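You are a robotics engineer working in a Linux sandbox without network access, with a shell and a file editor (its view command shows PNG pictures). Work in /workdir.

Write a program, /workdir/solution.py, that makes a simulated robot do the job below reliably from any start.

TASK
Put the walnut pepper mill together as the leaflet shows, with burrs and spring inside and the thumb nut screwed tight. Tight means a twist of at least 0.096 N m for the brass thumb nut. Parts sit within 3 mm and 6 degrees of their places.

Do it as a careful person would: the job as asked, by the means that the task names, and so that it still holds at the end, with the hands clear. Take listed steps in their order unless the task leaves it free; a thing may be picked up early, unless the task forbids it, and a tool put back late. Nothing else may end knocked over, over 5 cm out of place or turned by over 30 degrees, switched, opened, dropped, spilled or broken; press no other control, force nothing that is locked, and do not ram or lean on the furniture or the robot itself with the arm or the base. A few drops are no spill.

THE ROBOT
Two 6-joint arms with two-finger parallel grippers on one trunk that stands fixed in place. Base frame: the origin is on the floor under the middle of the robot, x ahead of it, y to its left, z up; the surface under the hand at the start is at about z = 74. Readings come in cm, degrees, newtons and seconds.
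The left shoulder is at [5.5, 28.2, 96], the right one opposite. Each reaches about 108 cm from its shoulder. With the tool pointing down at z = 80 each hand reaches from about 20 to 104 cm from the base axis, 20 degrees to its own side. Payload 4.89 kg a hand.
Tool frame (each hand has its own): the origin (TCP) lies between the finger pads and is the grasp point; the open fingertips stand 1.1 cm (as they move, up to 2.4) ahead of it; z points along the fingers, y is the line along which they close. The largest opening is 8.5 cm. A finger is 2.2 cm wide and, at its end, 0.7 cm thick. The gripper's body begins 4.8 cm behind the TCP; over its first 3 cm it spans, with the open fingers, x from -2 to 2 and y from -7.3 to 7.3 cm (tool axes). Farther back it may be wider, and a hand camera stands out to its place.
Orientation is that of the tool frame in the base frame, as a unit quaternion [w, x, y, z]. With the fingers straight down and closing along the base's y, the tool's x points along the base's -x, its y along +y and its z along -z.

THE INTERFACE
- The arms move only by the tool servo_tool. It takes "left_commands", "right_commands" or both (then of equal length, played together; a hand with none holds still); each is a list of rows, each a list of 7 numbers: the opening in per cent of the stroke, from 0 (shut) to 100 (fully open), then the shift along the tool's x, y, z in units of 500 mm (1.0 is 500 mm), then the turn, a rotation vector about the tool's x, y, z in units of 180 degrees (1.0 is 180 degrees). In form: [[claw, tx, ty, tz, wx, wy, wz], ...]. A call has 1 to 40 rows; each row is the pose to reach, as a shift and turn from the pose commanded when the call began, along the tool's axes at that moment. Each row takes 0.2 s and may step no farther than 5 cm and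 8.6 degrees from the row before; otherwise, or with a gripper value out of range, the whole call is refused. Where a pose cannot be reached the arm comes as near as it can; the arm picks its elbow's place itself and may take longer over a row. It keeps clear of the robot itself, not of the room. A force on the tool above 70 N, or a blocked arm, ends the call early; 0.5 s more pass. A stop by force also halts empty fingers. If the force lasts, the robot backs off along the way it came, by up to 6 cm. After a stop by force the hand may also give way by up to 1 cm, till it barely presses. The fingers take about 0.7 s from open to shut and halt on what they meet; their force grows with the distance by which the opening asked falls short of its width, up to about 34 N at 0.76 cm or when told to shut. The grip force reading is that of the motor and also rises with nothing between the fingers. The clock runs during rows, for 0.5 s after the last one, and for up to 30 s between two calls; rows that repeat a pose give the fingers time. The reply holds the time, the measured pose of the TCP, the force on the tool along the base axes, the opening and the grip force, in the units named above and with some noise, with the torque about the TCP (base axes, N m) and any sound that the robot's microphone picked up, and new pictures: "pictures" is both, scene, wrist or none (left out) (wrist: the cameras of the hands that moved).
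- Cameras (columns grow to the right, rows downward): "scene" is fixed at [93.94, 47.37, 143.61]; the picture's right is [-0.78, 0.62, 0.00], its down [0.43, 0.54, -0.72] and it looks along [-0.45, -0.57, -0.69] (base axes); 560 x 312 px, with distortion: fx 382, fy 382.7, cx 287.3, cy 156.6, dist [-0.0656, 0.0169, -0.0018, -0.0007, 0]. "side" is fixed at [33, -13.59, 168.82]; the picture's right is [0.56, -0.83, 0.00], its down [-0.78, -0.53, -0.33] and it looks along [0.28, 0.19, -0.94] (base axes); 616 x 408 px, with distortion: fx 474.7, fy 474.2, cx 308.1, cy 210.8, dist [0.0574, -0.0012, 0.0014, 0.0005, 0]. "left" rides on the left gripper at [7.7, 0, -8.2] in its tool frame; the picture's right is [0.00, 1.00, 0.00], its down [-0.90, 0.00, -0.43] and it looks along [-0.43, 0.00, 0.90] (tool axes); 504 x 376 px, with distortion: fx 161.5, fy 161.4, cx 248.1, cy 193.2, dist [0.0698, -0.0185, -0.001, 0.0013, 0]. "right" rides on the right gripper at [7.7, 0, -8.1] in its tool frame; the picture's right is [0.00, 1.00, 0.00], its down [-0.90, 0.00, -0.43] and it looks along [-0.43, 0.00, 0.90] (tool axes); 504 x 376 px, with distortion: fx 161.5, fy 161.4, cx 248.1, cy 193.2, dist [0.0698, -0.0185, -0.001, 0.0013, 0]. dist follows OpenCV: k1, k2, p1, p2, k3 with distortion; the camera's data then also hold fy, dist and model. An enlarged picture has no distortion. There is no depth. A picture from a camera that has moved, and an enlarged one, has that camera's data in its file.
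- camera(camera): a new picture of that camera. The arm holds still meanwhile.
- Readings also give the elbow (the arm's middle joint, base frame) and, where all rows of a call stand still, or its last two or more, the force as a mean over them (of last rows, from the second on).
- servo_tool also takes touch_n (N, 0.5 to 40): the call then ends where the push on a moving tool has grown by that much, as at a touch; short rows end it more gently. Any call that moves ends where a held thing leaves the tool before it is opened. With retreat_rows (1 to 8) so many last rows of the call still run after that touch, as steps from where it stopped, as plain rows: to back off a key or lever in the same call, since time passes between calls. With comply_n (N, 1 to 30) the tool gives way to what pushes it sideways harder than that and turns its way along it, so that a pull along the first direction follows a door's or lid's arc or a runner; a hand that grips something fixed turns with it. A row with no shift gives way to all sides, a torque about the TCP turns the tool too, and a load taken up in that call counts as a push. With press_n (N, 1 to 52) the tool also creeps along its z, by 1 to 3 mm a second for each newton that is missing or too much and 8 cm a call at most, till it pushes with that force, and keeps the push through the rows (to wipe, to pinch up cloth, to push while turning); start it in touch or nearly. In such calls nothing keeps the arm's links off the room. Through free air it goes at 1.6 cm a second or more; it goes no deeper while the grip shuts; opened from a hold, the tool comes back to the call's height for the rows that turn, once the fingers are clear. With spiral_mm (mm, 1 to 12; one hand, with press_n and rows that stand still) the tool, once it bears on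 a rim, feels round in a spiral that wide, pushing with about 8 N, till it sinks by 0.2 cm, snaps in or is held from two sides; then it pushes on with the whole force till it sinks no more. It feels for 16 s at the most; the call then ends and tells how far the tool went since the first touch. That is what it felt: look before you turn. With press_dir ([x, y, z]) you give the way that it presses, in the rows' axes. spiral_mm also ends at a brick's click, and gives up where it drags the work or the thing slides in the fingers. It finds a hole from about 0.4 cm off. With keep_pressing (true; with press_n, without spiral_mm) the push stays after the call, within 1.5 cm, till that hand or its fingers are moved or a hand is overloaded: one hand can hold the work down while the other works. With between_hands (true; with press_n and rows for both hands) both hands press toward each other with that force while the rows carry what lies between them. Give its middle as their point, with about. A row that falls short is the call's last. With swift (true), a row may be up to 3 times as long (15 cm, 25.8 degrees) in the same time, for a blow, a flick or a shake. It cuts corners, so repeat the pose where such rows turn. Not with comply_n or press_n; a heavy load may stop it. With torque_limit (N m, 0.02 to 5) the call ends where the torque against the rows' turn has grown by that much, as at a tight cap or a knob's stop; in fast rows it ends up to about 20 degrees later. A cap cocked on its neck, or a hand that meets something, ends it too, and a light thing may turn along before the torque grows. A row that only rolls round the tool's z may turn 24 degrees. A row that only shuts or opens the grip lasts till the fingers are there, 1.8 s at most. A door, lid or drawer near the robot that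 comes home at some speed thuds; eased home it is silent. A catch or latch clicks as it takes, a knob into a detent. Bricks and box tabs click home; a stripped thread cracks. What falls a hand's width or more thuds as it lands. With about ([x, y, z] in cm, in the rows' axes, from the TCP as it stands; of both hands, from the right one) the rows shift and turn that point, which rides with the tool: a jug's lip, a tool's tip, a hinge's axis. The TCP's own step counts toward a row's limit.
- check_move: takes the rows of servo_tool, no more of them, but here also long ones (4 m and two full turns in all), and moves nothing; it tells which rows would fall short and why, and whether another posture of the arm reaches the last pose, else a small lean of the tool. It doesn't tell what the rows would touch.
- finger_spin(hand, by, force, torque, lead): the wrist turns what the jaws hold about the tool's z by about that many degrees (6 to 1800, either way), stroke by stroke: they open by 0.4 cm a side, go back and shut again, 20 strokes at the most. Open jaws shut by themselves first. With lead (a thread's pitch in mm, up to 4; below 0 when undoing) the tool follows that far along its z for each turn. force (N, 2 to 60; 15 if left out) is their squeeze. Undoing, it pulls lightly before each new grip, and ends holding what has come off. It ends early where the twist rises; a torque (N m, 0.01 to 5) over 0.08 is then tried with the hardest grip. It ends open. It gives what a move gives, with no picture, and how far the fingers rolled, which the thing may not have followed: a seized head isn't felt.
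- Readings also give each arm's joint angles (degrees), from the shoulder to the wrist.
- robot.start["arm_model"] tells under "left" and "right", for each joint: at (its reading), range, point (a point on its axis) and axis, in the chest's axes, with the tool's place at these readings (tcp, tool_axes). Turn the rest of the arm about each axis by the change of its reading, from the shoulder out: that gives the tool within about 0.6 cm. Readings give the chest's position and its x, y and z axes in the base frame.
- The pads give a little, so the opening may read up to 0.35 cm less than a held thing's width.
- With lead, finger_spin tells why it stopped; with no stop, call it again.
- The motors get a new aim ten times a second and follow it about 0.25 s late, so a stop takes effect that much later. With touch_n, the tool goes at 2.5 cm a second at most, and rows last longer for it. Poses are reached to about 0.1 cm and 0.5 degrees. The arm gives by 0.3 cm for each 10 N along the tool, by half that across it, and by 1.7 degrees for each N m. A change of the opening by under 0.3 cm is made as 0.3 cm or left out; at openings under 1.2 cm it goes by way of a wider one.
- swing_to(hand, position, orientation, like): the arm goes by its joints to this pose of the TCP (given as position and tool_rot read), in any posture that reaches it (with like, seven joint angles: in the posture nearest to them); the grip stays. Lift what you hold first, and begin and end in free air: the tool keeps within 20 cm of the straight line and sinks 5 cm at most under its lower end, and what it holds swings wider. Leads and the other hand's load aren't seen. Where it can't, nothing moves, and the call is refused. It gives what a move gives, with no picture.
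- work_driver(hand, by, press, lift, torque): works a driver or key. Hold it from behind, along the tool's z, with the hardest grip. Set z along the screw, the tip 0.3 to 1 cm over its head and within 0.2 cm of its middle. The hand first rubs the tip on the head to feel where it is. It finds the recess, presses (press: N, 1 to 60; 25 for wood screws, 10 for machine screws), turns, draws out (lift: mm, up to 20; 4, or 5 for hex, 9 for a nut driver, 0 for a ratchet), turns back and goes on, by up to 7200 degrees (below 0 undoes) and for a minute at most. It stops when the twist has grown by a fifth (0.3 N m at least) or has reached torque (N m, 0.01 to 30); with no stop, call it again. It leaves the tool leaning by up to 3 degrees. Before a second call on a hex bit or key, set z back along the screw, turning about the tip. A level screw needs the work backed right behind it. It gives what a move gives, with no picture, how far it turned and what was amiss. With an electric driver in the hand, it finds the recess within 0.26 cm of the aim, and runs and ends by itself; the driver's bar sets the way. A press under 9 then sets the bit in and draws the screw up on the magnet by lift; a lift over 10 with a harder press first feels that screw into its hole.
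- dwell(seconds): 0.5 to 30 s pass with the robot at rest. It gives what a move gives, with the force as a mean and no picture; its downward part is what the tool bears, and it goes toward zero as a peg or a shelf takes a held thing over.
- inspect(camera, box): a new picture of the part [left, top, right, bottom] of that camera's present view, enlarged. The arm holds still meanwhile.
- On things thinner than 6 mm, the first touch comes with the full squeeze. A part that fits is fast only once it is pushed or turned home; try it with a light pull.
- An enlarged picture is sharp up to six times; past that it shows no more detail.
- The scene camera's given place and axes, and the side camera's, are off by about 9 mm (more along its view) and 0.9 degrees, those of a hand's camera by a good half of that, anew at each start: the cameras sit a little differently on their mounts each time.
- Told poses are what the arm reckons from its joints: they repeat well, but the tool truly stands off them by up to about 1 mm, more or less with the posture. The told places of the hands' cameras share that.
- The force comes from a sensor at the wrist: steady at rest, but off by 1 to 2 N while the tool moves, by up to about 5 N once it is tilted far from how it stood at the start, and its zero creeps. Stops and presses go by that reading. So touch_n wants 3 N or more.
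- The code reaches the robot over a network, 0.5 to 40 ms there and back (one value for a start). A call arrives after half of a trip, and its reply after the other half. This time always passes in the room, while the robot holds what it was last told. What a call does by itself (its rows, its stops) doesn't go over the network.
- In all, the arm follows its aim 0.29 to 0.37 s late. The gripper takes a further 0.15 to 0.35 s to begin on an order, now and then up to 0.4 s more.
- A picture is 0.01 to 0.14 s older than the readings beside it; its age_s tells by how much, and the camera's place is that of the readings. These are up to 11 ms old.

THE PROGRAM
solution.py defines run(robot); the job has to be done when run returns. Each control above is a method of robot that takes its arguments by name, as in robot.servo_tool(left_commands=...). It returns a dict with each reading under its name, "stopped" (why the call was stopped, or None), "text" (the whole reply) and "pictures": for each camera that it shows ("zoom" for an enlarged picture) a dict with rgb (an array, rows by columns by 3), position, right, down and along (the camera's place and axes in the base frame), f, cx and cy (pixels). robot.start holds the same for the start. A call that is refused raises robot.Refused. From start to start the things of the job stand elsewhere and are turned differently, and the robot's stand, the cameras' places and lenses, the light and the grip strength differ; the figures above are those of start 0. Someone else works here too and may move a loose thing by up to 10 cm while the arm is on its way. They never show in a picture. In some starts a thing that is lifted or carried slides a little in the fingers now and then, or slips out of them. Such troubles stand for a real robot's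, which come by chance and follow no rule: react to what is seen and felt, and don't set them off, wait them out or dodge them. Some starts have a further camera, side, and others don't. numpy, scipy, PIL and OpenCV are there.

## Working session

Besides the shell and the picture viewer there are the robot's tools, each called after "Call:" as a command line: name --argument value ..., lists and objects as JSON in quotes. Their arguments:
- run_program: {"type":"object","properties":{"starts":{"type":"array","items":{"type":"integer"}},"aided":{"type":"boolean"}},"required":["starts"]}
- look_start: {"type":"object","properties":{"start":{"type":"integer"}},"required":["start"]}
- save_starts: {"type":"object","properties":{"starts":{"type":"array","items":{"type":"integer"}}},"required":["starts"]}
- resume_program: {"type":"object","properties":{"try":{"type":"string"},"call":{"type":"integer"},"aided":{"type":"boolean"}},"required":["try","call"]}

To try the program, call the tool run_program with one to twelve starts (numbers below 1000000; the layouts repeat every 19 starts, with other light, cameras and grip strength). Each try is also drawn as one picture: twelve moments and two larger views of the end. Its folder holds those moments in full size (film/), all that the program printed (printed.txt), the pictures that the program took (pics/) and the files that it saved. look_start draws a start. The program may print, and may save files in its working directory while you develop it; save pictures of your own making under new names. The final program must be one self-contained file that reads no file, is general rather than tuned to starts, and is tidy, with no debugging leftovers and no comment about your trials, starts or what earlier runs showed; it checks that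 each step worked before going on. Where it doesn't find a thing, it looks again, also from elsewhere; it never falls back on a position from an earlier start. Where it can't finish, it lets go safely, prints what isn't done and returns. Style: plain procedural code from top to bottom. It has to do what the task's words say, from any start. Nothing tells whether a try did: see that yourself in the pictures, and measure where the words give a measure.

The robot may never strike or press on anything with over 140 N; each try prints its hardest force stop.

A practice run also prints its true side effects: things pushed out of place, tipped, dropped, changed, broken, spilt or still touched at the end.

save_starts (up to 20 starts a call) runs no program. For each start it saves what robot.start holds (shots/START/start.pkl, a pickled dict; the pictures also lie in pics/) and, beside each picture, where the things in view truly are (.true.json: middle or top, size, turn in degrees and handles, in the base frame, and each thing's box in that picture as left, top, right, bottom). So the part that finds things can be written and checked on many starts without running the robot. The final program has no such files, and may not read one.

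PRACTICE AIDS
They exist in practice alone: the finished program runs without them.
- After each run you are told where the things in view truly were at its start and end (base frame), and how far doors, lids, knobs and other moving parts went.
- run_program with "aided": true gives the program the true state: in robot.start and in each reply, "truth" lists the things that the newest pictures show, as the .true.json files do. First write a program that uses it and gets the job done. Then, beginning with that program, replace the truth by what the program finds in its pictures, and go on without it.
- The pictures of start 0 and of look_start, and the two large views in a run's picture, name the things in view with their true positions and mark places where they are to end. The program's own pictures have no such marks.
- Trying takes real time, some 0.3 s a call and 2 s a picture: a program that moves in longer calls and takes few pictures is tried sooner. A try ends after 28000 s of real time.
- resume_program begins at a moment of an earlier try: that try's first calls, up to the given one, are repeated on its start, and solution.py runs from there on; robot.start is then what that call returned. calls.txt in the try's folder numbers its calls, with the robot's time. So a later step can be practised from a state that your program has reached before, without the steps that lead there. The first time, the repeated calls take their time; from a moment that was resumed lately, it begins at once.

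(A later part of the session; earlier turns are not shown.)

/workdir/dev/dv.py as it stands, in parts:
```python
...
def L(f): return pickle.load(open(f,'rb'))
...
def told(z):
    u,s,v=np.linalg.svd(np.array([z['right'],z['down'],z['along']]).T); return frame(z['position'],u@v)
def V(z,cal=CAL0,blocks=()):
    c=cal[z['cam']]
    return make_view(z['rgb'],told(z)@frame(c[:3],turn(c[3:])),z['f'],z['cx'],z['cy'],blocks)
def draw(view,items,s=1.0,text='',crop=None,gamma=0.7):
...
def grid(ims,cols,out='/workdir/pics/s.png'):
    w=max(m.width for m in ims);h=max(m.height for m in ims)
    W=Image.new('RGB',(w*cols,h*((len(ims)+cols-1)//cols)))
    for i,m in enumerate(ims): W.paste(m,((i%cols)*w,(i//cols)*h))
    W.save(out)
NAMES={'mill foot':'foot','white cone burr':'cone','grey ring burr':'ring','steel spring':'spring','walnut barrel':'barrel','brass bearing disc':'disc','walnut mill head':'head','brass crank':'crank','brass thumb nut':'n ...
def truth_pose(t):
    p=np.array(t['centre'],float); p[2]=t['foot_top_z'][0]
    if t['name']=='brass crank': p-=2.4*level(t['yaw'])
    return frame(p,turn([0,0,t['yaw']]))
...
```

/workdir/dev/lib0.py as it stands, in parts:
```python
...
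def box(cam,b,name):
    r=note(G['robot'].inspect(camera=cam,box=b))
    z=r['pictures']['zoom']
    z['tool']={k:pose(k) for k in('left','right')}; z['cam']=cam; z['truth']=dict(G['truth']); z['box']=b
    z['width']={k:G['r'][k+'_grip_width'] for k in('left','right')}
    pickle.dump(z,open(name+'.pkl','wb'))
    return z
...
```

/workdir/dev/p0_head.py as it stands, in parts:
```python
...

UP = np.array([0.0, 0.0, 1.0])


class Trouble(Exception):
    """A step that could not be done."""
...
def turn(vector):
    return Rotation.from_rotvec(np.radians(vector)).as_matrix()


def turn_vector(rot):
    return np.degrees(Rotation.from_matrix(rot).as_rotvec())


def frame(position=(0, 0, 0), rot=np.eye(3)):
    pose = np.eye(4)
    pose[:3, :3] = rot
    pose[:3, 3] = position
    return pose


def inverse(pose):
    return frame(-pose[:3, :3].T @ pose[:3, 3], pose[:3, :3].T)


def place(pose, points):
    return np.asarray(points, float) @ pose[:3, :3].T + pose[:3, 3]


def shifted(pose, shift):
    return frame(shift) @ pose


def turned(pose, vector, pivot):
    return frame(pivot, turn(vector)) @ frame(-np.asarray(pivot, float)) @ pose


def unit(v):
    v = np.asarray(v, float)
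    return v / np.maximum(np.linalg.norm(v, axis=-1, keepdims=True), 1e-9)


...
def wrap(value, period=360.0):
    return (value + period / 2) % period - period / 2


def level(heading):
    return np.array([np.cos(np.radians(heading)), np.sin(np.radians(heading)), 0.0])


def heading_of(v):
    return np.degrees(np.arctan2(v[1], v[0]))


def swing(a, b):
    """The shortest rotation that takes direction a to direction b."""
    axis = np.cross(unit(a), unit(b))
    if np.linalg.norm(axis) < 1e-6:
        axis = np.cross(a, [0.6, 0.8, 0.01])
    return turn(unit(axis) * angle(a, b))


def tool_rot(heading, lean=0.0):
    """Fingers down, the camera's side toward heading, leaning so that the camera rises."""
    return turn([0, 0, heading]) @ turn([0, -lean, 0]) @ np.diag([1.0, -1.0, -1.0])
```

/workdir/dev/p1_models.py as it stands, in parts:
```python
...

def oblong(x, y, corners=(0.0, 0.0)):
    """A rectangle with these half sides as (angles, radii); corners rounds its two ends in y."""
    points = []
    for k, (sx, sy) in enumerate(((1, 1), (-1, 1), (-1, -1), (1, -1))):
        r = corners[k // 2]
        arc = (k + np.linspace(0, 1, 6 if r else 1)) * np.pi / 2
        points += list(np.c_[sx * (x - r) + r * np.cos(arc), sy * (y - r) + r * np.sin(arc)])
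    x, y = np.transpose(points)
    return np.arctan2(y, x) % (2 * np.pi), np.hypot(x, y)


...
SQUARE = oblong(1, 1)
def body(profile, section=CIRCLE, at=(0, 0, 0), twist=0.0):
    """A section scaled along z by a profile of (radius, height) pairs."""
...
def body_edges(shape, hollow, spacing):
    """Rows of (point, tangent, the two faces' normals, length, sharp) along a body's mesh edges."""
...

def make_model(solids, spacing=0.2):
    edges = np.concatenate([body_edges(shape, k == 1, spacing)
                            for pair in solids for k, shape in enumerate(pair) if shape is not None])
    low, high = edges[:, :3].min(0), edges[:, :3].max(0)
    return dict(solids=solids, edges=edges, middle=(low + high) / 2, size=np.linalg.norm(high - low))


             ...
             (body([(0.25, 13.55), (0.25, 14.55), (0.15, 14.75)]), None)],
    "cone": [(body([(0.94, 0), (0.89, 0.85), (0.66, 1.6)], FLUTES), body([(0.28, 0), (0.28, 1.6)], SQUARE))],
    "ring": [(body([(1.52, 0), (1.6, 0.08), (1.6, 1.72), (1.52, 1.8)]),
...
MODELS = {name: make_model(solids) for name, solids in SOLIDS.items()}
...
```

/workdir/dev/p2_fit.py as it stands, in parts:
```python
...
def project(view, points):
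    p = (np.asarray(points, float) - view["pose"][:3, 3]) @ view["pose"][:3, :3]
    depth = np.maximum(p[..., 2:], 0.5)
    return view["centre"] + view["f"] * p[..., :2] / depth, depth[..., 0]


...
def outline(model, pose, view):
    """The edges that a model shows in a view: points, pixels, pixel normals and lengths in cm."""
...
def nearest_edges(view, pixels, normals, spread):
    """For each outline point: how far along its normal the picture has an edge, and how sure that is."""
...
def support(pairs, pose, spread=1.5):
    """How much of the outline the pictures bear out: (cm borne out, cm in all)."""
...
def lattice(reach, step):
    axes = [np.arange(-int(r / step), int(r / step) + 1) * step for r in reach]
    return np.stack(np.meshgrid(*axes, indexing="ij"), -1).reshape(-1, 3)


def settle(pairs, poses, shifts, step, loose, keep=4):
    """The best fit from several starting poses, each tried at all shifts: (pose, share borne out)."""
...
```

View /workdir/start0/pics/000_scene.png

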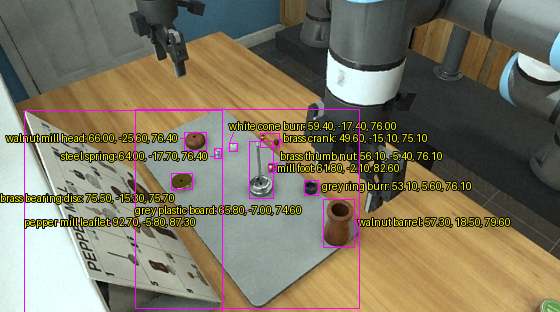

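```bash
cd /workdir/dev; cat > t1.py <<'E'
from dv import *
ims=[]
for nm,files in (('white cone burr',['white_cone_burr_top','white_cone_burr_obl']),('brass crank',['brass_crank_top','brass_crank_obl'])):
    Z=[L(f'../runs/003_start0/{f}.pkl') for f in files]
    vs=[V(z) for z in Z]
    T=truth_pose(Z[0]['truth'][nm]); m=MODELS[NAMES[nm]]
    for v,z in zip(vs,Z):
        print(nm,z['cam'],v['pose'][:3,3]-T[:3,3],v['f'])
        v['image']=np.float32(z['rgb'])
        ims.append(draw(v,[],s=600,crop=(place(T,m['middle']),m['size']*.5),gamma=1 if 'cone' in nm else .7))
grid(ims,2)
E
python t1.py
```

```text
white cone burr right [ 0.598  0.315 13.932] 978.7
white cone burr right [-7.092  0.274 12.933] 974.7
brass crank right [ 0.212  2.597 14.198] 536.7
brass crank right [-7.618  2.617 13.206] 642.8
```

View /workdir/pics/s.png

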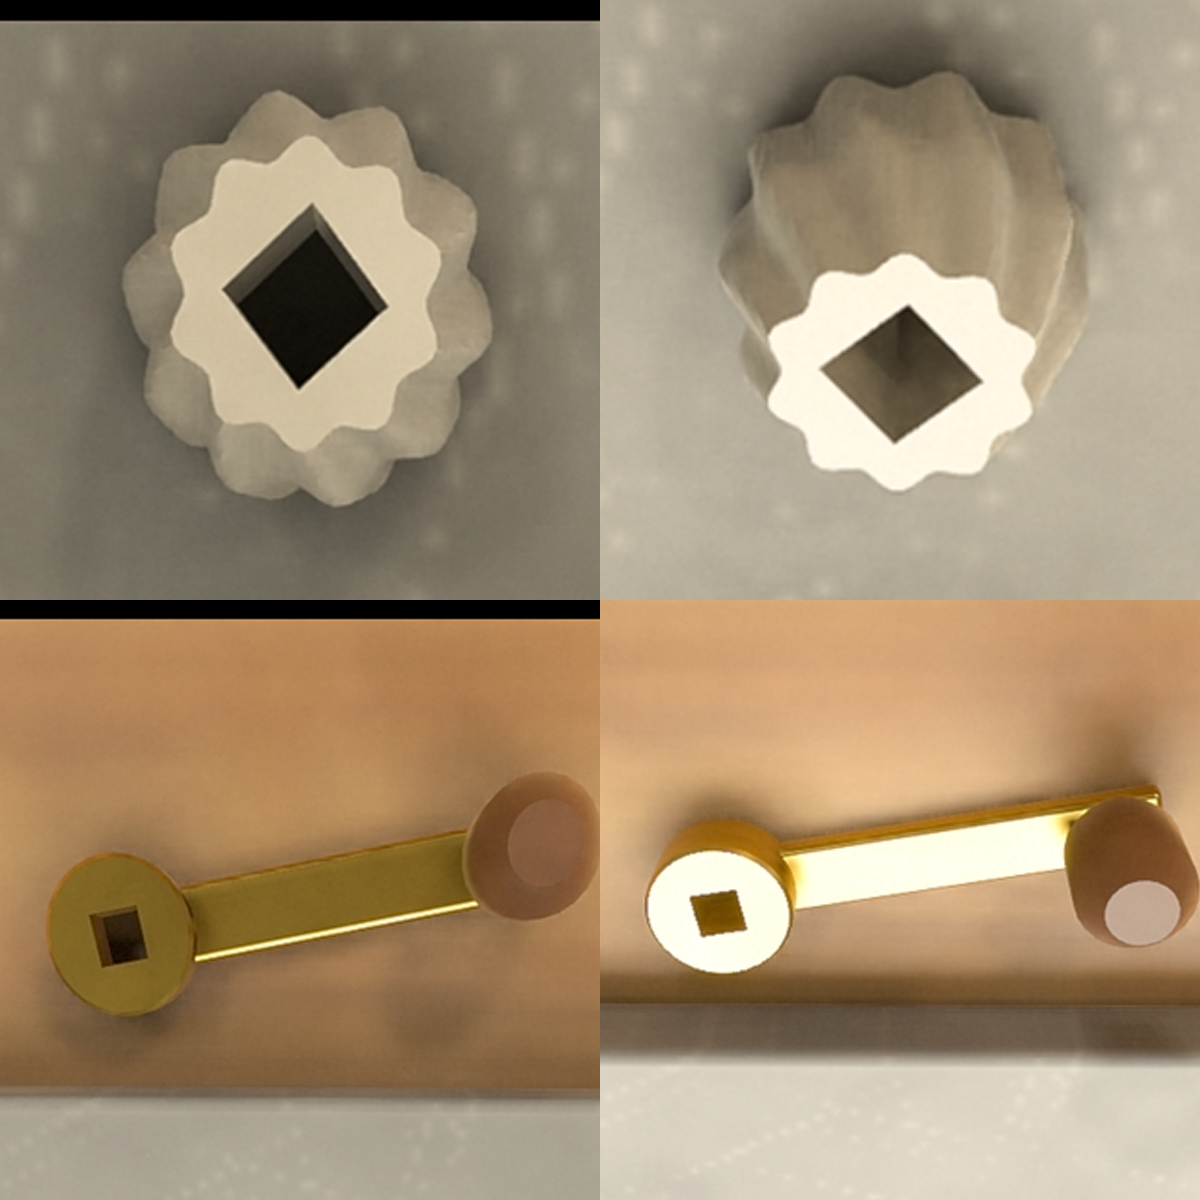

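```bash
cd /workdir/dev; python -c "
from dv import *
s=L('../shots/0/start.pkl')
print([k for k in s])
for h in ('left','right'):
  m=s['arm_model'][h]
  print(m)
print(s['chest position'],s['chest axes'])
print(s['text'][:1500])
for k in range(19):
  s=L(f'../shots/{k}/start.pkl'); print(k,s['left_position'],s['right_position'],s['chest position'],s['left_grip_width'],s['left_tool_rot'],list(s['pictures']))
"
```

```text
['stopped', 'text', 'time', 'left_position', 'left_tool_rot', 'left_ft_force', 'left_wrist_torque', 'left_grip_width', 'left_grasp_force', 'left_joint angles', 'left_elbow', 'right_position', 'right_tool_rot', 'right_ft_force', 'right_wrist_torque', 'right_grip_width', 'right_grasp_force', 'right_joint angles', 'right_elbow', 'chest position', 'chest axes', 'pictures', 'arm_model']
{'at': [2.0, 17.53, 0.0, 82.46, 100.01, 89.98, 2.01], 'range': [[-170.0, 170.0], [-95.0, 112.0], [0.0, 0.0], [2.0, 164.0], [-66.0, 273.0], [-170.0, 170.0], [-175.0, 175.0]], 'point': [[6.0, 42.0, 0.0], [5.52, 28.21, 0.0], [5.52, 28.21, 0.0], [18.77, 40.85, 40.53], [57.35, 39.51, 33.72], [56.91, 26.82, 33.72], [66.91, 26.47, 23.73]], 'axis': [[0.0, 0.0, -1.0], [0.0348, 0.9994, 0.0], [0.0, 0.0, 0.0], [0.0348, 0.9994, 0.0], [-0.0348, -0.9994, 0.0], [0.9994, -0.0348, 0.0003], [-0.0003, 0.0004, 1.0]], 'slides': [False, False, False, False, False, False, False], 'tcp': [66.91, 26.46, 9.52], 'tool_axes': [[-1.0, -0.0003, -0.0003], [-0.0003, 1.0, -0.0004], [0.0003, -0.0004, -1.0]]}
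{'at': [4.02, 21.37, 0.0, 84.18, 105.57, 90.05, 4.04], 'range': [[-170.0, 170.0], [-95.0, 112.0], [0.0, 0.0], [2.0, 164.0], [-66.0, 273.0], [-170.0, 170.0], [-175.0, 175.0]], 'point': [[6.0, -42.0, 0.0], [5.03, -28.23, 0.0], [5.03, -28.23, 0.0], [21.4, -40.22, 39.58], [59.07, -37.57, 29.07], [58.18, -24.9, 29.07], [68.16, -24.21, 19.07]], 'axis': [[0.0, 0.0, 1.0], [-0.0701, 0.9975, 0.0], [0.0, 0.0, 0.0], [-0.0701, 0.9975, 0.0], [0.0701, -0.9975, 0.0], [-0.9975, -0.0701, -0.0004], [0.0005, -0.0009, -1.0]], 'slides': [False, False, False, False, False, False, False], 'tcp': [68.17, -24.22, 4.87], 'tool_axes': [[-1.0, 0.0004, -0.0005], [0.0004, 1.0, -0.0009], [0.0005, -0.0009, -1.0]]}
[0.0, 0.01, 96.01] [[1.0, 0.0, 0.0], [0.0, 1.0, 0.0], [0.0, 0.0, 1.0]]
time: 0.0
left_position: [66.91, 26.46, 105.52]
left_tool_rot: [0.0, 0.0, 1.0, 0.0]
left_ft_force: [0.0, 0.0, 0.0]
left_wrist_torque: [0.0, 0.0, 0.0]
left_grip_width: 8.51
left_grasp_force: 0.1
left_joint angles: [2.0, 17.5, 0.0, 82.5, 100.0, 90.0, 2.0]
left_elbow: [18.79, 40.89, 136.5]
right_position: [68.16, -24.23, 100.86]
right_tool_rot: [0.0, 0.0, 1.0, -0.001]
right_ft_force: [0.0, 0.0, 0.0]
right_wrist_torque: [0.0, 0.0, 0.0]
right_grip_width: 8.51
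right_grasp_force: 0.0
right_joint angles: [4.0, 21.4, 0.0, 84.2, 105.6, 90.1, 4.0]
right_elbow: [21.4, -40.22, 135.6]
chest position: [0.0, 0.01, 96.01]
chest axes: [[1.0, 0.0, 0.0], [0.0, 1.0, 0.0], [0.0, 0.0, 1.0]]
0 [66.91, 26.46, 105.52] [68.16, -24.23, 100.86] [0.0, 0.01, 96.01] 8.51 [0.0, 0.0, 1.0, 0.0] ['scene', 'right', 'left', 'side']
1 [64.87, 41.53, 102.32] [52.95, -18.48, 109.5] [0.01, -0.03, 96.0] 8.53 [-0.001, 0.0, 1.0, 0.0] ['scene', 'right', 'left', 'side']
2 [61.6, 35.23, 101.73] [54.05, -15.21, 108.3] [-0.0, 0.01, 96.01] 8.53 [0.001, 0.0, 1.0, 0.0] ['scene', 'right', 'left', 'side']
3 [59.9, 18.59, 101.87] [51.85, -36.19, 105.31] [-0.0, 0.01, 96.01] 8.52 [0.001, 0.001, 1.0, -0.001] ['scene', 'right', 'left', 'side']
4 [58.36, 20.36, 106.9] [52.91, -18.52, 110.62] [0.01, -0.0, 95.98] 8.5 [0.0, 0.0, 1.0, 0.0] ['scene', 'right', 'left', 'side']
5 [55.55, 21.67, 102.76] [67.55, -29.84, 104.41] [0.01, -0.01, 96.01] 8.51 [0.0, -0.002, 1.0, 0.0] ['scene', 'right', 'left', 'side']
6 [56.26, 30.12, 106.73] [61.69, -16.66, 102.49] [0.01, 0.02, 96.0] 8.5 [-0.001, -0.001, 1.0, 0.0] ['scene', 'right', 'left', 'side']
7 [57.87, 24.78, 109.14] [63.42, -27.78, 103.11] [0.02, -0.0, 96.01] 8.53 [0.0, 0.001, 1.0, 0.0] ['scene', 'right', 'left', 'side']
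8 [56.33, 24.53, 106.82] [50.95, -23.4, 102.31] [-0.02, 0.01, 95.99] 8.52 [0.0, 0.0, 1.0, 0.0] ['scene', 'right', 'left', 'side']
9 [53.12, 17.93, 107.96] [62.14, -24.13, 104.96] [-0.01, -0.0, 96.01] 8.53 [0.001, 0.001, 1.0, 0.0] ['scene', 'right', 'left', 'side']
10 [54.12, 14.68, 106.4] [64.23, -43.03, 110.18] [-0.0, -0.0, 96.01] 8.52 [0.0, 0.0, 1.0, 0.0] ['scene', 'right', 'left', 'side']
11 [61.75, 40.49, 99.91] [63.82, -20.63, 107.18] [0.0, -0.01, 96.0] 8.52 [0.0, -0.001, 1.0, -0.001] ['scene', 'right', 'left', 'side']
12 [59.83, 20.39, 103.4] [70.86, -37.75, 101.51] [0.01, -0.0, 96.0] 8.53 [0.0, 0.0, 1.0, 0.0] ['scene', 'right', 'left', 'side']
13 [69.37, 36.11, 102.95] [53.79, -15.83, 109.97] [0.0, 0.0, 96.0] 8.53 [0.0, 0.0, 1.0, 0.0] ['scene', 'right', 'left', 'side']
14 [60.92, 37.07, 102.98] [63.02, -26.33, 106.33] [0.02, -0.01, 96.02] 8.52 [0.001, 0.0, 1.0, -0.001] ['scene', 'right', 'left', 'side']
15 [55.37, 8.36, 105.23] [50.77, -35.91, 106.99] [-0.0, -0.01, 96.0] 8.52 [-0.001, 0.001, 1.0, -0.001] ['scene', 'right', 'left', 'side']
16 [50.83, 23.65, 108.48] [67.46, -29.68, 108.16] [0.0, -0.0, 95.98] 8.52 [0.0, 0.0, 1.0, 0.0] ['scene', 'right', 'left', 'side']
17 [56.51, 19.48, 102.41] [66.24, -26.95, 102.57] [0.0, -0.02, 95.98] 8.51 [0.0, 0.0, 1.0, 0.0] ['scene', 'right', 'left', 'side']
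18 [60.8, 21.9, 102.02] [67.92, -24.79, 103.55] [0.0, 0.0, 96.0] 8.53 [0.0, 0.0, 1.0, 0.0] ['scene', 'right', 'left', 'side']
```

```bash
cd /workdir/dev; python -c "
from dv import *
import json
s=L('../shots/0/start.pkl')
print({k:(v if k!='rgb' else 0) for k,v in s['pictures']['left'].items()})
z=L('../runs/007_start0/fin_left_a.pkl'); print({k:v for k,v in z.items() if k not in('rgb','truth')})
for k in range(19):
  s=L(f'../shots/{k}/start.pkl'); o=[]
  for h in ('left','right'):
    m=s['arm_model'][h]; T=frame(s['chest position'])@frame(m['tcp'],np.array(m['tool_axes']).T); M=inverse(T)@told(s['pictures'][h]); o+=[M[:3,3],turn_vector(M[:3,:3])]
  t={x['name']:x for f in glob.glob(f'../shots/{k}/pics/*.true.json') for x in json.load(open(f))['things']}
  print(k,*o,t['mill foot']['centre'][:2],t['grey plastic board']['centre'][:2])
"; cat ../runs/006_start0/calls.txt | head -20; cat e4.py | head -60
```

```text
{'position': array([ 59.24,  26.51, 113.64]), 'right': array([ 0.   ,  1.   , -0.001]), 'down': array([0.903, 0.   , 0.43 ]), 'along': array([ 0.43 , -0.001, -0.903]), 'f': 161.5, 'cx': 248.1, 'cy': 193.2, 'fy': 161.4, 'dist': array([ 0.07 , -0.018, -0.001,  0.001,  0.   ]), 'model': 'radial', 'age_s': 0.025, 'rgb': 0}
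{'position': array([ 59.24,  26.5 , 113.63]), 'right': array([ 0.   ,  1.   , -0.002]), 'down': array([0.903, 0.001, 0.43 ]), 'along': array([ 0.43 , -0.002, -0.903]), 'f': 754.5, 'cx': 583.4, 'cy': -53.9, 'age_s': 0.042, 'tool': {'left': (array([ 66.91,  26.46, 105.52]), array([[-1.,  0.,  0.],
       [ 0.,  1.,  0.],
       [ 0.,  0., -1.]])), 'right': (array([ 68.16, -24.23, 100.86]), array([[-1.   ,  0.   ,  0.   ],
       [ 0.   ,  1.   , -0.002],
       [-0.   , -0.002, -1.   ]]))}, 'cam': 'left', 'box': [120, 205, 230, 287], 'width': {'left': 8.51, 'right': 8.51}}
0 [ 7.668  0.039 -8.112] [-19.9   -20.001  88.407] [ 7.716  0.01  -8.084] [-19.912 -20.     88.42 ] [61.8, -2.1] [65.8, -7.0]
1 [ 7.74   0.069 -8.141] [-20.002 -19.969  88.356] [ 7.744  0.01  -8.096] [-19.992 -19.956  88.357] [70.8, 15.9] [60.9, 4.5]
2 [ 7.676 -0.041 -8.143] [-19.986 -19.95   88.446] [ 7.66  -0.008 -8.099] [-19.995 -19.921  88.445] [66.6, 17.9] [70.5, 9.6]
3 [ 7.648  0.019 -8.132] [-20.036 -20.056  88.289] [ 7.661  0.016 -8.078] [-20.024 -20.072  88.29 ] [61.7, -18.6] [65.8, -12.0]
4 [ 7.747 -0.    -8.153] [-19.898 -19.938  88.431] [ 7.734 -0.031 -8.126] [-19.874 -19.961  88.436] [61.3, 1.3] [64.8, 1.3]
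5 [ 7.702 -0.002 -8.128] [-19.907 -19.941  88.355] [ 7.655  0.049 -8.095] [-19.897 -19.95   88.348] [73.9, 13.2] [65.8, -3.7]
6 [ 7.994  0.047 -7.986] [-19.866 -19.972  88.281] [ 7.741 -0.002 -8.079] [-19.852 -19.965  88.291] [62.1, 18.9] [65.8, 3.0]
7 [ 7.674 -0.02  -8.106] [-19.98  -19.945  88.407] [ 7.676  0.012 -8.094] [-19.967 -19.938  88.431] [76.2, 4.6] [65.8, -12.0]
8 [ 7.636 -0.02  -8.134] [-20.058 -19.991  88.367] [ 7.654  0.01  -8.095] [-20.052 -19.97   88.363] [57.7, -2.4] [60.8, 3.0]
9 [ 7.704  0.05  -8.115] [-19.987 -19.973  88.342] [ 7.704 -0.001 -8.065] [-19.967 -19.953  88.344] [66.1, -15.3] [70.8, -2.0]
10 [ 7.681  0.059 -8.109] [-20.002 -19.999  88.364] [ 7.718  0.033 -8.072] [-20.017 -19.976  88.354] [56.8, -29.7] [60.8, -2.0]
11 [ 7.736  0.027 -8.134] [-19.936 -20.037  88.454] [ 7.727 -0.037 -8.073] [-19.937 -20.049  88.457] [84.1, 18.8] [75.8, 3.0]
12 [ 7.741  0.009 -8.129] [-19.971 -19.958  88.324] [ 7.704 -0.061 -8.075] [-19.967 -19.968  88.336] [57.5, -8.6] [61.0, -8.6]
13 [ 7.737 -0.002 -8.123] [-19.975 -20.024  88.383] [ 7.692 -0.052 -8.089] [-19.972 -20.012  88.379] [83.2, 11.7] [75.8, -2.0]
14 [ 7.691 -0.048 -8.118] [-19.834 -19.984  88.383] [ 7.67   0.01  -8.071] [-19.841 -19.983  88.39 ] [67.3, 3.0] [70.8, 3.0]
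15 [ 7.705  0.034 -8.136] [-20.115 -19.997  88.459] [ 7.725 -0.    -8.105] [-20.125 -19.993  88.469] [63.1, -13.1] [65.8, -12.0]
16 [ 7.68   0.031 -8.16 ] [-20.012 -20.095  88.414] [ 7.693  0.048 -8.146] [-20.014 -20.086  88.417] [67.3, -2.0] [70.8, -2.0]
17 [ 7.673 -0.013 -8.157] [-19.992 -19.945  88.334] [ 7.653  0.039 -8.097] [-19.991 -19.974  88.312] [61.7, -4.2] [65.8, -2.0]
18 [ 7.659  0.012 -8.131] [-19.959 -20.009  88.413] [ 7.722  0.03  -8.098] [-19.965 -20.008  88.421] [69.2, 7.9] [60.8, -7.0]
1 1.7 s servo_tool
2 3.0 s servo_tool
3 4.8 s servo_tool
4 6.7 s servo_tool
5 8.8 s servo_tool
6 12.2 s servo_tool
7 13.7 s dwell
8 17.4 s servo_tool
9 19.2 s servo_tool
10 19.2 s inspect
11 22.7 s servo_tool
12 22.7 s inspect
13 24.0 s servo_tool
14 26.3 s servo_tool
15 26.3 s inspect
16 28.3 s servo_tool
17 28.3 s inspect
18 31.2 s servo_tool
19 33.7 s servo_tool
20 37.5 s servo_tool
def tipz(w): return 1.1+1.3*np.sqrt(max(0,1-(w/8.5)**2))
def run(robot):
    init(robot)
    T=G['truth']
    for n,gz,w,az in [('white cone burr',0.3,1.9,0),('steel spring',1.2,1.3,0),('brass thumb nut',0.6,2,0),('brass crank',0.2,1.7,0),('walnut mill head',1.0,5.2,0),('brass bearing disc',0.4,5,0),('grey ring burr',0.9,3.2,0),('mill foot',12.2,.5,-5),('walnut barrel',7.6,5.2,0)]:
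        h,o,s=('right','left',1) if n!='walnut barrel' else ('left','right',-1)
        t=T[n]; c=np.array(t['centre']); c[2]=t['foot_top_z'][0]+gz+tipz(w)
        if n=='brass crank':
            az=t['yaw']-180; c[:2]-=2.4*np.array([np.cos(np.radians(t['yaw'])),np.sin(np.radians(t['yaw']))])
        if n=='brass thumb nut': az=-30
        if n=='steel spring': az=10
        if n=='grey ring burr': az=45
        if n=='mill foot': az=t['yaw']-90
        R=ori(az)
        move(o,[60,s*40,100],ori(0))
        move(h,[c[0],c[1],97],R,grip=min(100,(w+1.5)/8.5*100))
        move(h,c,R,hold=1)
        r=move(h,c,R,grip=0,hold=5)
        print(n,r[h+'_grip_width'],r[h+'_grasp_force'],r[h+'_ft_force'])
        move(h,[c[0],c[1],108 if n=='mill foot' else 102],R)
        S=np.array([60,-5*s,106.]); move(h,S+[0,0,0],ori(90*s),hold=2)
        print('   weight',robot.dwell(seconds=1)[h+'_mean force'])
        Ro=ori(90*s,-90)
        mid=t['size'][2]/2 if n!='mill foot' else 1
        P=S-[0,0,tipz(w)+gz-mid]
        dist={'walnut barrel':18,'mill foot':14}.get(n,13)
        nm=n.split()[-1] if 'burr' not in n else n.split()[1]
        move(o,P+[0,s*(dist+12),0]-Ro@CAMP,Ro)
        move(o,P+[0,s*dist,0]-Ro@CAMP,Ro,hold=2)
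        sz={'mill foot':5,'brass crank':7}.get(n,max(t['size'])*1.25)
        zoom(o,P,sz,nm+'_a')
        move(h,S,ori(0),hold=2)
        zoom(o,P,sz,nm+'_b')
        if n!='mill foot':
            move(o,P+[0,s*(dist+2),0]-Ro@CAMP,Ro,hold=2)
            for k,a in enumerate([45,80]):
                R2=rv([a*s,0,0])@ori(0)
                move(h,P-R2@[0,0,S[2]-P[2]],R2,hold=2)
                zoom(o,P,sz,nm+'_u%d'%k)
            move(h,S,ori(0))
        else:
            move(o,P+[0,s*dist,12]-Ro@CAMP,Ro,hold=2)
            zoom(o,P,sz,nm+'_u0')
        move(o,[60,s*35,100],Ro)
        move(o,[60,s*40,100],ori(0))
        move(h,[c[0],c[1],108 if n=='mill foot' else 102],R)
        move(h,c+[0,0,1],R); move(h,c+[0,0,0.05],R,hold=1)
        move(h,c,R,grip=min(100,(w+1.5)/8.5*100),hold=4)
        move(h,[c[0],c[1],100],R)
```

```bash
cd /workdir/dev; python - <<'E'
import re
s=open('p0_head.py').read()
s=s.replace('''    return Rotation.from_rotvec(np.radians(vector)).as_matrix()
''','''    return cv2.Rodrigues(np.radians(np.asarray(vector, float)))[0]
''')
s=s.replace('''UP = np.array([0.0, 0.0, 1.0])
''','''UP = np.array([0.0, 0.0, 1.0])
FINGERS_DOWN = np.diag([1.0, -1.0, -1.0])
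HANDS = ("left", "right")
''')
s=s.replace("@ np.diag([1.0, -1.0, -1.0])\n\n","@ FINGERS_DOWN\n\n")
open('p0_head.py','w').write(s)
s=open('p1_models.py').read()
s=s.replace('''def make_model(solids, spacing=0.2):
    edges = np.concatenate([body_edges(shape, k == 1, spacing)
                            for pair in solids for k, shape in enumerate(pair) if shape is not None])
    low, high = edges[:, :3].min(0), edges[:, :3].max(0)
    return dict(solids=solids, edges=edges, middle=(low + high) / 2, size=np.linalg.norm(high - low))
''','''def make_model(solids, spacing=0.2, around=()):
    """Solids are (outer, bore) pairs of bodies; those around them hide edges but show none."""
    edges = np.concatenate([body_edges(shape, k == 1, spacing)
                            for pair in solids for k, shape in enumerate(pair) if shape is not None])
    points = edges[:, :3]
    low, high = points.min(0), points.max(0)
    return dict(solids=[*solids, *around], edges=edges, middle=(low + high) / 2, half=(high - low) / 2,
                size=np.linalg.norm(high - low),
                skin=points[np.unique(np.round(points / 0.5), axis=0, return_index=True)[1]])


def raised(solids, height):
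    return [tuple(shape and dict(shape, at=shape["at"] + height * UP) for shape in pair) for pair in solids]
''')
s=s.replace("13.55","13.8").replace("body([(0.28, 0), (0.28, 1.6)], SQUARE)","body([(0.29, 0), (0.29, 1.6)], SQUARE)")
open('p1_models.py','w').write(s)
E
cat > fitshape.py <<'E'
from dv import *
def shapefit(build,x0,sig,obs,iters=6,spreads=(5,3,2.5,2,1.5,1.5,1.5,1.5),loose=[.3]*3+[3]*3):
    """obs: list of (pose, [views]); Gauss-Newton on shape with per-obs poses, by outline displacement."""
    from scipy.spatial import cKDTree
    x=np.array(x0,float); poses=[o[0] for o in obs]; n=len(x)
    for spread in spreads:
        M=build(x); Ms=[build(x+np.eye(n)[k]*sig[k]*.05) for k in range(n)]
        N=n+6*len(obs); A=np.zeros((N,N)); b=np.zeros(N)
        A[:n,:n]+=np.diag(1/np.array(sig)**2); b[:n]-=(x-x0)/np.array(sig)**2
        for j,(T0,vs) in enumerate(obs):
            T=poses[j]; idx=np.r_[np.arange(n),n+6*j+np.arange(6)]
            lo=loose[j] if np.ndim(loose)==2 else loose
            st=1/np.r_[lo[:3],np.radians(lo[3:])]**2
            c=place(T,M['middle']); A[idx[n:],idx[n:]]+=st
            b[idx[n:]]-=st*np.r_[c-place(T0,M['middle']),np.radians(turn_vector(T[:3,:3]@T0[:3,:3].T))]
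            for v in vs:
                P,u,nr,l=outline(M,T,v)
                if len(P)<3: continue
                g,w=nearest_edges(v,u,nr,spread); d=project(v,P)[1][:,None]
                push=np.c_[v['f']*nr,-(nr*(u-v['centre'])).sum(1,keepdims=True)]/d@v['pose'][:3,:3].T
                Pl=place(inverse(T),P); i0=cKDTree(M['edges'][:,:3]).query(Pl)[1]; E=M['edges'][i0]
                J=[]
                for k,m in enumerate(Ms):
                    key=lambda e:np.c_[e[:,:3],.1*e[:,3:12]]
                    F=m['edges'][cKDTree(key(m['edges'])).query(key(E))[1]]
                    dd=F[:,:3]-E[:,:3]; dd-=F[:,3:6]*(dd*F[:,3:6]).sum(1,keepdims=True)
                    J.append((dd@T[:3,:3].T*push).sum(1)/(sig[k]*.05))
                R=np.c_[np.array(J).T,push,np.cross(P-c,push)]
                W=w*l*v['f']/d[:,0]/12/spread**2
                A[np.ix_(idx,idx)]+=R.T@(R*W[:,None]); b[idx]+=R.T@(g*W)
        s=np.linalg.solve(A,b); x+=s[:n]
        for j in range(len(obs)):
            q=s[n+6*j:n+6*j+6]; poses[j]=shifted(turned(poses[j],np.degrees(q[3:]),place(poses[j],M['middle'])),q[:3])
    return x,np.sqrt(np.diag(np.linalg.inv(A)))[:n],poses
def show(M,obs,poses,s=400,cols=4,gamma=.7):
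    ims=[]
    for (T0,vs),T in zip(obs,poses):
        for v in vs:
            f,t=support([(M,v)],T)
            ims.append(draw(v,[(M,T)],s=s,crop=(place(T,M['middle']),M['size']*.5),text='%.2f'%(f/t),gamma=gamma))
    grid(ims,cols)
def top_obs(nm,keys=('top','obl')):
    Z=[L(f'../runs/003_start0/{nm.replace(" ","_")}_{k}.pkl') for k in keys]
    return truth_pose(Z[0]['truth'][nm]),[V(z) for z in Z]
E
cat > t2.py <<'E'
from fitshape import *
def build(x):
    a=np.arange(60)*np.pi/30
    FL=a,1+x[0]*np.cos(10*(a-np.radians(x[1])))
    zs=np.linspace(0,1,7)
    return make_model([(body([(x[2]+(x[3]-x[2])*t**x[4],t*x[6]) for t in zs],FL,twist=x[5]),body([(x[7],0),(x[7],x[6])],SQUARE))])
T,vs=top_obs('white cone burr')
best=[]
for tw in(-30,-20,-10,10,20,30):
    x0=np.array([.08,wrap(14-1.6*tw,36),.93,.65,2,tw,1.6,.29])
    T1,q=settle([(build(x0),v) for v in vs],[T],lattice([.3,.3,.1],.05),.05,[.2,.2,.1,.5,.5,3])
    x,e,P=shapefit(build,x0,[.02,5,.05,.05,.7,5,.02,.02],[(T1,vs)],loose=[.2,.2,.1,.3,.3,3])
    f,t=support([(build(x),v) for v in vs],P[0]); print(tw,x,f/t,f,(inverse(T)@P[0])[:3,3]); best.append((f/t,x,P))
_,x,P=max(best,key=lambda b:b[0])
show(build(x),[(T,vs)],P,600,2,1)
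E
time python t2.py
```

```text
-30 [  0.078  -6.348   0.967   0.658   1.89  -33.769   1.599   0.295] 0.5367961838909989 23.05460952244904 [-0.011  0.025 -0.087]
-20 [  0.079   0.505   0.939   0.658   3.308 -14.832   1.58    0.296] 0.6643641838108595 23.99171054363569 [-0.007  0.033 -0.069]
-10 [  0.07   -3.853   0.972   0.658   2.345 -12.131   1.595   0.296] 0.7021123757466738 24.773423269629188 [-0.009  0.03  -0.083]
10 [ 0.084 -0.135  0.931  0.658  1.078  7.89   1.588  0.296] 0.627600463437726 20.639373863557815 [-0.004  0.034 -0.075]
20 [  0.087 -16.08    0.97    0.658   1.642  17.604   1.595   0.296] 0.5622925789639556 20.46954401679165 [-0.01   0.03  -0.085]
30 [ 0.085  4.223  0.957  0.658  2.673 27.926  1.593  0.297] 0.5431108210368686 21.07533991945612 [-0.006  0.039 -0.082]
real	0m12.733s
user	0m12.615s
sys	0m0.122s
```

View /workdir/pics/s.png

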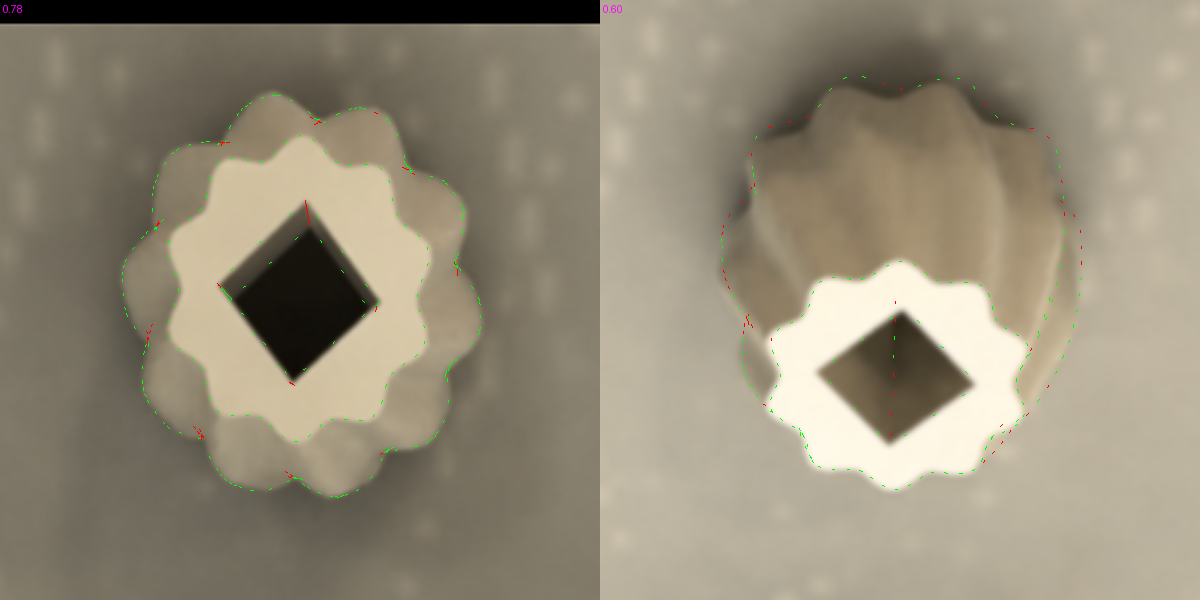

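```bash
cd /workdir/dev; cat > p3_arm.py <<'E'
# ---------------------------------------------------------------- the arms and the room they need

STROKE = 8.5
PAD_CORNER = 0.49
BOARD = np.array([14.0, 28.0, 1.2])
LEAFLET_GAP, LEAFLET_SLOPE, LEAFLET_DEPTH = 1.4, 0.48, 13.0
CORNERS = lattice([1, 1, 1], 1)


def camera_of(picture):
    u, _, v = np.linalg.svd(np.transpose([picture["right"], picture["down"], picture["along"]]))
    return frame(picture["position"], u @ v)


def tool_of(reply, hand):
    w, x, y, z = reply[hand + "_tool_rot"]
    return frame(reply[hand + "_position"], Rotation.from_quat([x, y, z, w]).as_matrix())


def make_arm(start, hand):
    model = start["arm_model"][hand]
    chest = frame(start["chest position"], np.transpose(start["chest axes"]))
    base, _, _, elbow, forearm, knuckle, wrist = place(chest, model["point"])
    across = chest[:3, :3] @ model["axis"][1]
    tool = tool_of(start, hand)
    return dict(pose=tool, aim=tool, width=start[hand + "_grip_width"], opening=STROKE, load=None,
                base=base, offset=(wrist - base) @ across, side=1 if hand == "left" else -1,
                bones=np.linalg.norm([elbow - base, forearm - elbow, wrist - knuckle, wrist - tool[:3, 3]], axis=1),
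                picture=start["pictures"][hand])


def posture(arm, tool):
    """Where the joints lie for a tool pose, and the wrist's roll; None where it is out of reach."""
    upper, lower, link, hand = arm["bones"]
    wrist = tool[:3, 3] - hand * tool[:3, 2]
    out = wrist - arm["base"]
    if np.hypot(*out[:2]) < 30:
        return None
    across = level(heading_of(out) - np.degrees(np.arcsin(arm["offset"] / np.hypot(*out[:2]))) + 90)
    back = unit(np.cross(across, tool[:3, 2]))
    knuckle = wrist + link * back
    span = knuckle - arm["offset"] * across - arm["base"]
    length = np.linalg.norm(span)
    roll = np.degrees(np.arctan2(back @ tool[:3, 1], back @ tool[:3, 0]))
    if not 22 < length < upper + lower - 2 or abs(roll) > 166 or abs(across @ tool[:3, 2]) > 0.92:
        return None
    bend = np.degrees(np.arccos((upper ** 2 + length ** 2 - lower ** 2) / (2 * upper * length)))
    elbow = arm["base"] + turn(-bend * across) @ span * upper / length
    return dict(joints=[wrist, knuckle, arm["base"] + span, elbow], roll=roll, stretch=length / (upper + lower))


def fingertip(width):
    return 1.12 + 1.28 * np.sqrt(max(0.0, 1 - (width / STROKE) ** 2))


def gripper_boxes(tool, width):
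    """The gripper as boxes: (pose, half sides, what a cm of room beside it is worth)."""
    tip, inner = fingertip(width), width / 2
    finger = [(0.75, 0, 0.67, -3.75, 0), (1.1, 0, 0.67, -3.75, -0.3), (1.1, 0.67, 1.3, -4.5, -0.7),
              (1.1, 1.3, 2.6, -5, -3.2), (1.9, 0.2, 7.3 - inner, -4.8 - tip, -4.3)]
    spans = [((-x, side * (inner + y0), tip + z0), (x, side * (inner + y1), tip + z1), 1.0)
             for side in (-1, 1) for x, y0, y1, z0, z1 in finger]
    spans += [((-2, -7.3, -9), (2, 7.3, -4.8), 1.0), ((-3.75, -3.75, -31), (3.75, 3.75, -8.5), 0.7),
              ((-5.4, -1.7, -11.8), (-3, 1.7, -8), 0.7), ((3.7, -2, -12), (7.2, 2, -10.3), 0.7)]
    boxes = [(tool @ frame(np.add(a, b) / 2), np.abs(np.subtract(a, b)) / 2, worth) for a, b, worth in spans]
    return boxes + [(tool @ frame([8.03, 0, -9.68], turn([0, -25.5, 0])), np.array([1.15, 2.3, 1.4]), 0.8)]


def link_boxes(joints):
    boxes = []
    for a, b, radius in zip(joints, joints[1:], (4.6, 5.5, 6.0)):
        half = np.array([radius, radius, np.linalg.norm(b - a) / 2 + radius])
        boxes.append((frame((a + b) / 2, swing(UP, b - a)), half, 0.4))
    return boxes


def load_box(arm, tool):
    if arm["load"] is None:
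        return []
    name, held = arm["load"]
    return [(tool @ held @ frame(MODELS[name]["middle"]), MODELS[name]["half"], 1.0)]


def on_board(cell, points, margin=0.0):
    return (np.abs(place(inverse(cell["board"]), points)[..., :2]) < BOARD[:2] + margin).all(-1)


def ground(cell, points, margin=0.0):
    return cell["board"][2, 3] - BOARD[2] * ~on_board(cell, points, margin)


def board_rim(cell, depth):
    x, y = np.linspace(-1, 1, 70), np.linspace(-1, 1, 140)
    rim = np.concatenate([np.c_[x, 0 * x + s] for s in (-1, 1)] + [np.c_[0 * y + s, y] for s in (-1, 1)])
    return place(cell["board"], np.c_[rim * BOARD[:2], np.full(len(rim), -depth)])


def obstacles(cell, hand, without=(), other_arm=True):
    """Points on all that a hand has to keep clear of, with a weight for each."""
    groups = [(board_rim(cell, 0.7), 1.0), (board_rim(cell, 0), 8.0)]
    groups += [(place(pose, MODELS[name]["skin"]), 1.0) for name, pose in cell["parts"].items() if name not in without]
    if other_arm:
        arm = cell["arms"][HANDS[hand == "left"]]
        stance = posture(arm, arm["pose"])
        boxes = gripper_boxes(arm["pose"], arm["width"]) + (link_boxes(stance["joints"]) if stance else [])
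        groups += [(place(pose, CORNERS * half), 0.6) for pose, half, _ in boxes]
    return np.concatenate([g[0] for g in groups]), np.concatenate([np.full(len(g[0]), g[1]) for g in groups])


def clearance(cell, boxes, things):
    """The least room between boxes and the things, the table and the leaflet behind the board."""
    points, weights = things
    least = 3.0
    for pose, half, worth in boxes:
        near = np.abs(points - pose[:3, 3]).max(1) < np.linalg.norm(half) + 3
        if near.any():
            over = np.abs((points[near] - pose[:3, 3]) @ pose[:3, :3]) - half
            gaps = np.linalg.norm(np.maximum(over, 0), axis=1) + np.minimum(over.max(1), 0)
            least = min(least, worth * (gaps * weights[near]).min())
    corners = np.array([place(pose, CORNERS * half) for pose, half, _ in boxes])
    worth = np.array([[box[2]] for box in boxes])
    x, _, z = np.moveaxis(place(inverse(cell["board"]), corners), -1, 0)
    leaflet = BOARD[0] + LEAFLET_GAP + np.minimum(LEAFLET_SLOPE * (z + BOARD[2]), LEAFLET_DEPTH) - x
    floor = (corners[..., 2] - ground(cell, corners, 0.15)) * np.where(worth == 1, 8, 1)
    return min(least, (worth * np.minimum(leaflet, floor)).min())


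def room_at(cell, hand, tool, width, things, loaded=False):
    """The room that a whole arm has at a tool pose; far below zero where it can't get there."""
    arm = cell["arms"][hand]
    stance = posture(arm, tool)
    if stance is None:
        return -9.0
    boxes = gripper_boxes(tool, width) + link_boxes(stance["joints"])
    return clearance(cell, boxes + (load_box(arm, tool) if loaded else []), things)


# ---------------------------------------------------------------- moving

def control(cell, name, **arguments):
    reply = getattr(cell["robot"], name)(**arguments)
    for hand, arm in cell["arms"].items():
        if hand + "_position" in reply:
            arm["pose"], arm["width"] = tool_of(reply, hand), reply[hand + "_grip_width"]
    return reply


def servo(cell, hand, poses, opening=None, **options):
    """Take the tool through these poses; the reply is that of the last call made."""
    arm = cell["arms"][hand]
    if opening is not None:
        arm["opening"] = float(np.clip(opening, 0, STROKE))
    while True:
        steps = [inverse(arm["aim"]) @ pose for pose in poses[:40]]
        wide = [k for k, step in enumerate(steps) if np.linalg.norm(turn_vector(step[:3, :3])) > 140]
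        steps = steps[:wide[0]] if wide else steps
        rows = [[100 * arm["opening"] / STROKE, *map(float, np.r_[step[:3, 3] / 50, turn_vector(step[:3, :3]) / 180])]
                for step in steps]
        reply = control(cell, "servo_tool", **{hand + "_commands": rows}, **options)
        arm["aim"], poses = poses[len(rows) - 1], poses[len(rows):]
        if reply["stopped"] or "press_n" in options:
            arm["aim"] = arm["pose"]
        if reply["stopped"] or not poses:
            return reply


def glide(start, goal, step=3.5, detour=0.0):
    """Evenly spaced poses from start to goal; the hand turns about the vertical and leans as it goes."""
    ends = []
    for pose in (start, goal):
        lean = swing(-UP, pose[:3, 2])
        heading = heading_of(lean.T @ pose[:3, 0])
        ends.append(np.r_[pose[:3, 3], heading, turn([0, 0, -heading]) @ turn_vector(lean)])
    change = ends[1] - ends[0]
    change[3] = wrap(change[3])
    change[3] -= detour * np.sign(change[3])
    count = int(max(np.linalg.norm(change[:3]) / step, np.hypot(change[3], 1.3 * np.linalg.norm(change[4:])) / 6.5)) + 1
    return [frame(s[:3], turn([0, 0, s[3]]) @ turn(s[4:]) @ FINGERS_DOWN)
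            for s in ends[0] + np.arange(1, count + 1)[:, None] / count * change]


def move(cell, hand, goal, step=3.5, opening=None, **options):
    """Go straight to a pose and settle there; tells whether something stopped the move."""
    poses = glide(cell["arms"][hand]["aim"], goal, step)
    return bool(servo(cell, hand, poses + [goal], opening, **options)["stopped"])


def set_jaws(cell, hand, opening):
    servo(cell, hand, [cell["arms"][hand]["aim"]] * 3, opening)


def lifted(pose, height):
    return shifted(pose, max(0.0, height - pose[2, 3]) * UP)


def safe_height(cell, hand, tool):
    """The tool height at which gripper and load pass over the shaft."""
    arm = cell["arms"][hand]
    boxes = gripper_boxes(tool, 0) + load_box(arm, tool)
    hangs = tool[2, 3] - min(place(pose, CORNERS * half)[:, 2].min() for pose, half, _ in boxes)
    return cell["board"][2, 3] + SHAFT_TOP + 2 + hangs


def travel(cell, hand, goal, opening=None):
    """Go up, across and down to a pose in free air, on a way that is checked first."""
    arm = cell["arms"][hand]
    start, things = arm["aim"], obstacles(cell, hand)
    width = max(arm["width"], opening or 0)
    lowest = max(safe_height(cell, hand, start), safe_height(cell, hand, goal))
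    for height, detour in ((lowest + extra, detour) for extra in (0, 7) for detour in (0, 360)):
        up, over = lifted(start, height), lifted(goal, height)
        way = glide(up, over, detour=detour) + glide(over, goal)
        stances = [posture(arm, pose) for pose in way]
        if None in stances or np.abs(np.diff([0.0] + [s["roll"] for s in stances])[1:]).max() > 90:
            continue
        if all(room_at(cell, hand, pose, width, things, True) > 0.1 for pose in way):
            if up[2, 3] > start[2, 3] + 0.1 and servo(cell, hand, glide(start, up, 2.0))["stopped"]:
                raise Trouble("the %s hand was stopped on its way up" % hand)
            if servo(cell, hand, way + [goal], opening)["stopped"]:
                raise Trouble("the %s hand was stopped on its way" % hand)
            return
    raise Trouble("the %s hand has no free way" % hand)


def park(cell, hand):
    arm = cell["arms"][hand]
    rest = frame([46, 46 * arm["side"], cell["board"][2, 3] + 30], tool_rot(180))
    if np.linalg.norm(arm["pose"][:3, 3] - rest[:3, 3]) > 2:
        travel(cell, hand, rest)


E
cat > t3.py <<'E'
from fitshape import *
SHAFT_TOP=14.75
def held_obs(nm,gz,w,keys=('a','b','u0','u1'),yaw=None):
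    out=[]
    h='left' if nm=='barrel' else 'right'
    for k in keys:
        z=L(f'../runs/006_start0/{nm}_{k}.pkl'); tool=frame(*z['tool'][h])
        blocks=[(inverse(p),hf) for p,hf,_ in gripper_boxes(tool,w)]
        out.append((tool@frame([0,0,gz+fingertip(w)],FINGERS_DOWN),[V(z,blocks=blocks)]))
    return out
def start(M,obs,yaws=(0,)):
    return [(settle([(M,v) for v in vs],[T@frame(rot=turn([0,0,y])) for y in yaws],lattice([.5]*3,.06),.06,[.2]*3+[1,1,1])[0],vs) for T,vs in obs]
if __name__=='__main__':
    def build(x):
        a=np.arange(60)*np.pi/30
        FL=a,1+x[0]*np.cos(10*(a-np.radians(x[1])))
        zs=np.linspace(0,1,7)
        return make_model([(body([(x[2]+(x[3]-x[2])*t**x[4],t*x[6]) for t in zs],FL,twist=x[5]),body([(x[7],0),(x[7],x[6])],SQUARE))])
    x0=np.array([.078,0,.94,.658,2.3,-14.3,1.6,.295])
    obs=start(build(x0),[top_obs('white cone burr')])+start(build(x0),held_obs('cone',.3,2),np.arange(0,180,5))
    x,e,P=shapefit(build,x0,[.02,5,.05,.05,.7,5,.02,.02],obs)
    print(x,e); show(build(x),obs,P,400,3,1)
E
sed -i 's/^def oblong/SHAFT_TOP = 14.75\n\n\ndef oblong/' p1_models.py; time python t3.py
```

```text
[  0.075  -0.545   0.944   0.658   3.158 -14.403   1.59    0.296] [0.003 0.508 0.003 0.003 0.154 0.418 0.009 0.002]
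real	0m5.347s
user	0m5.066s
sys	0m0.654s
```

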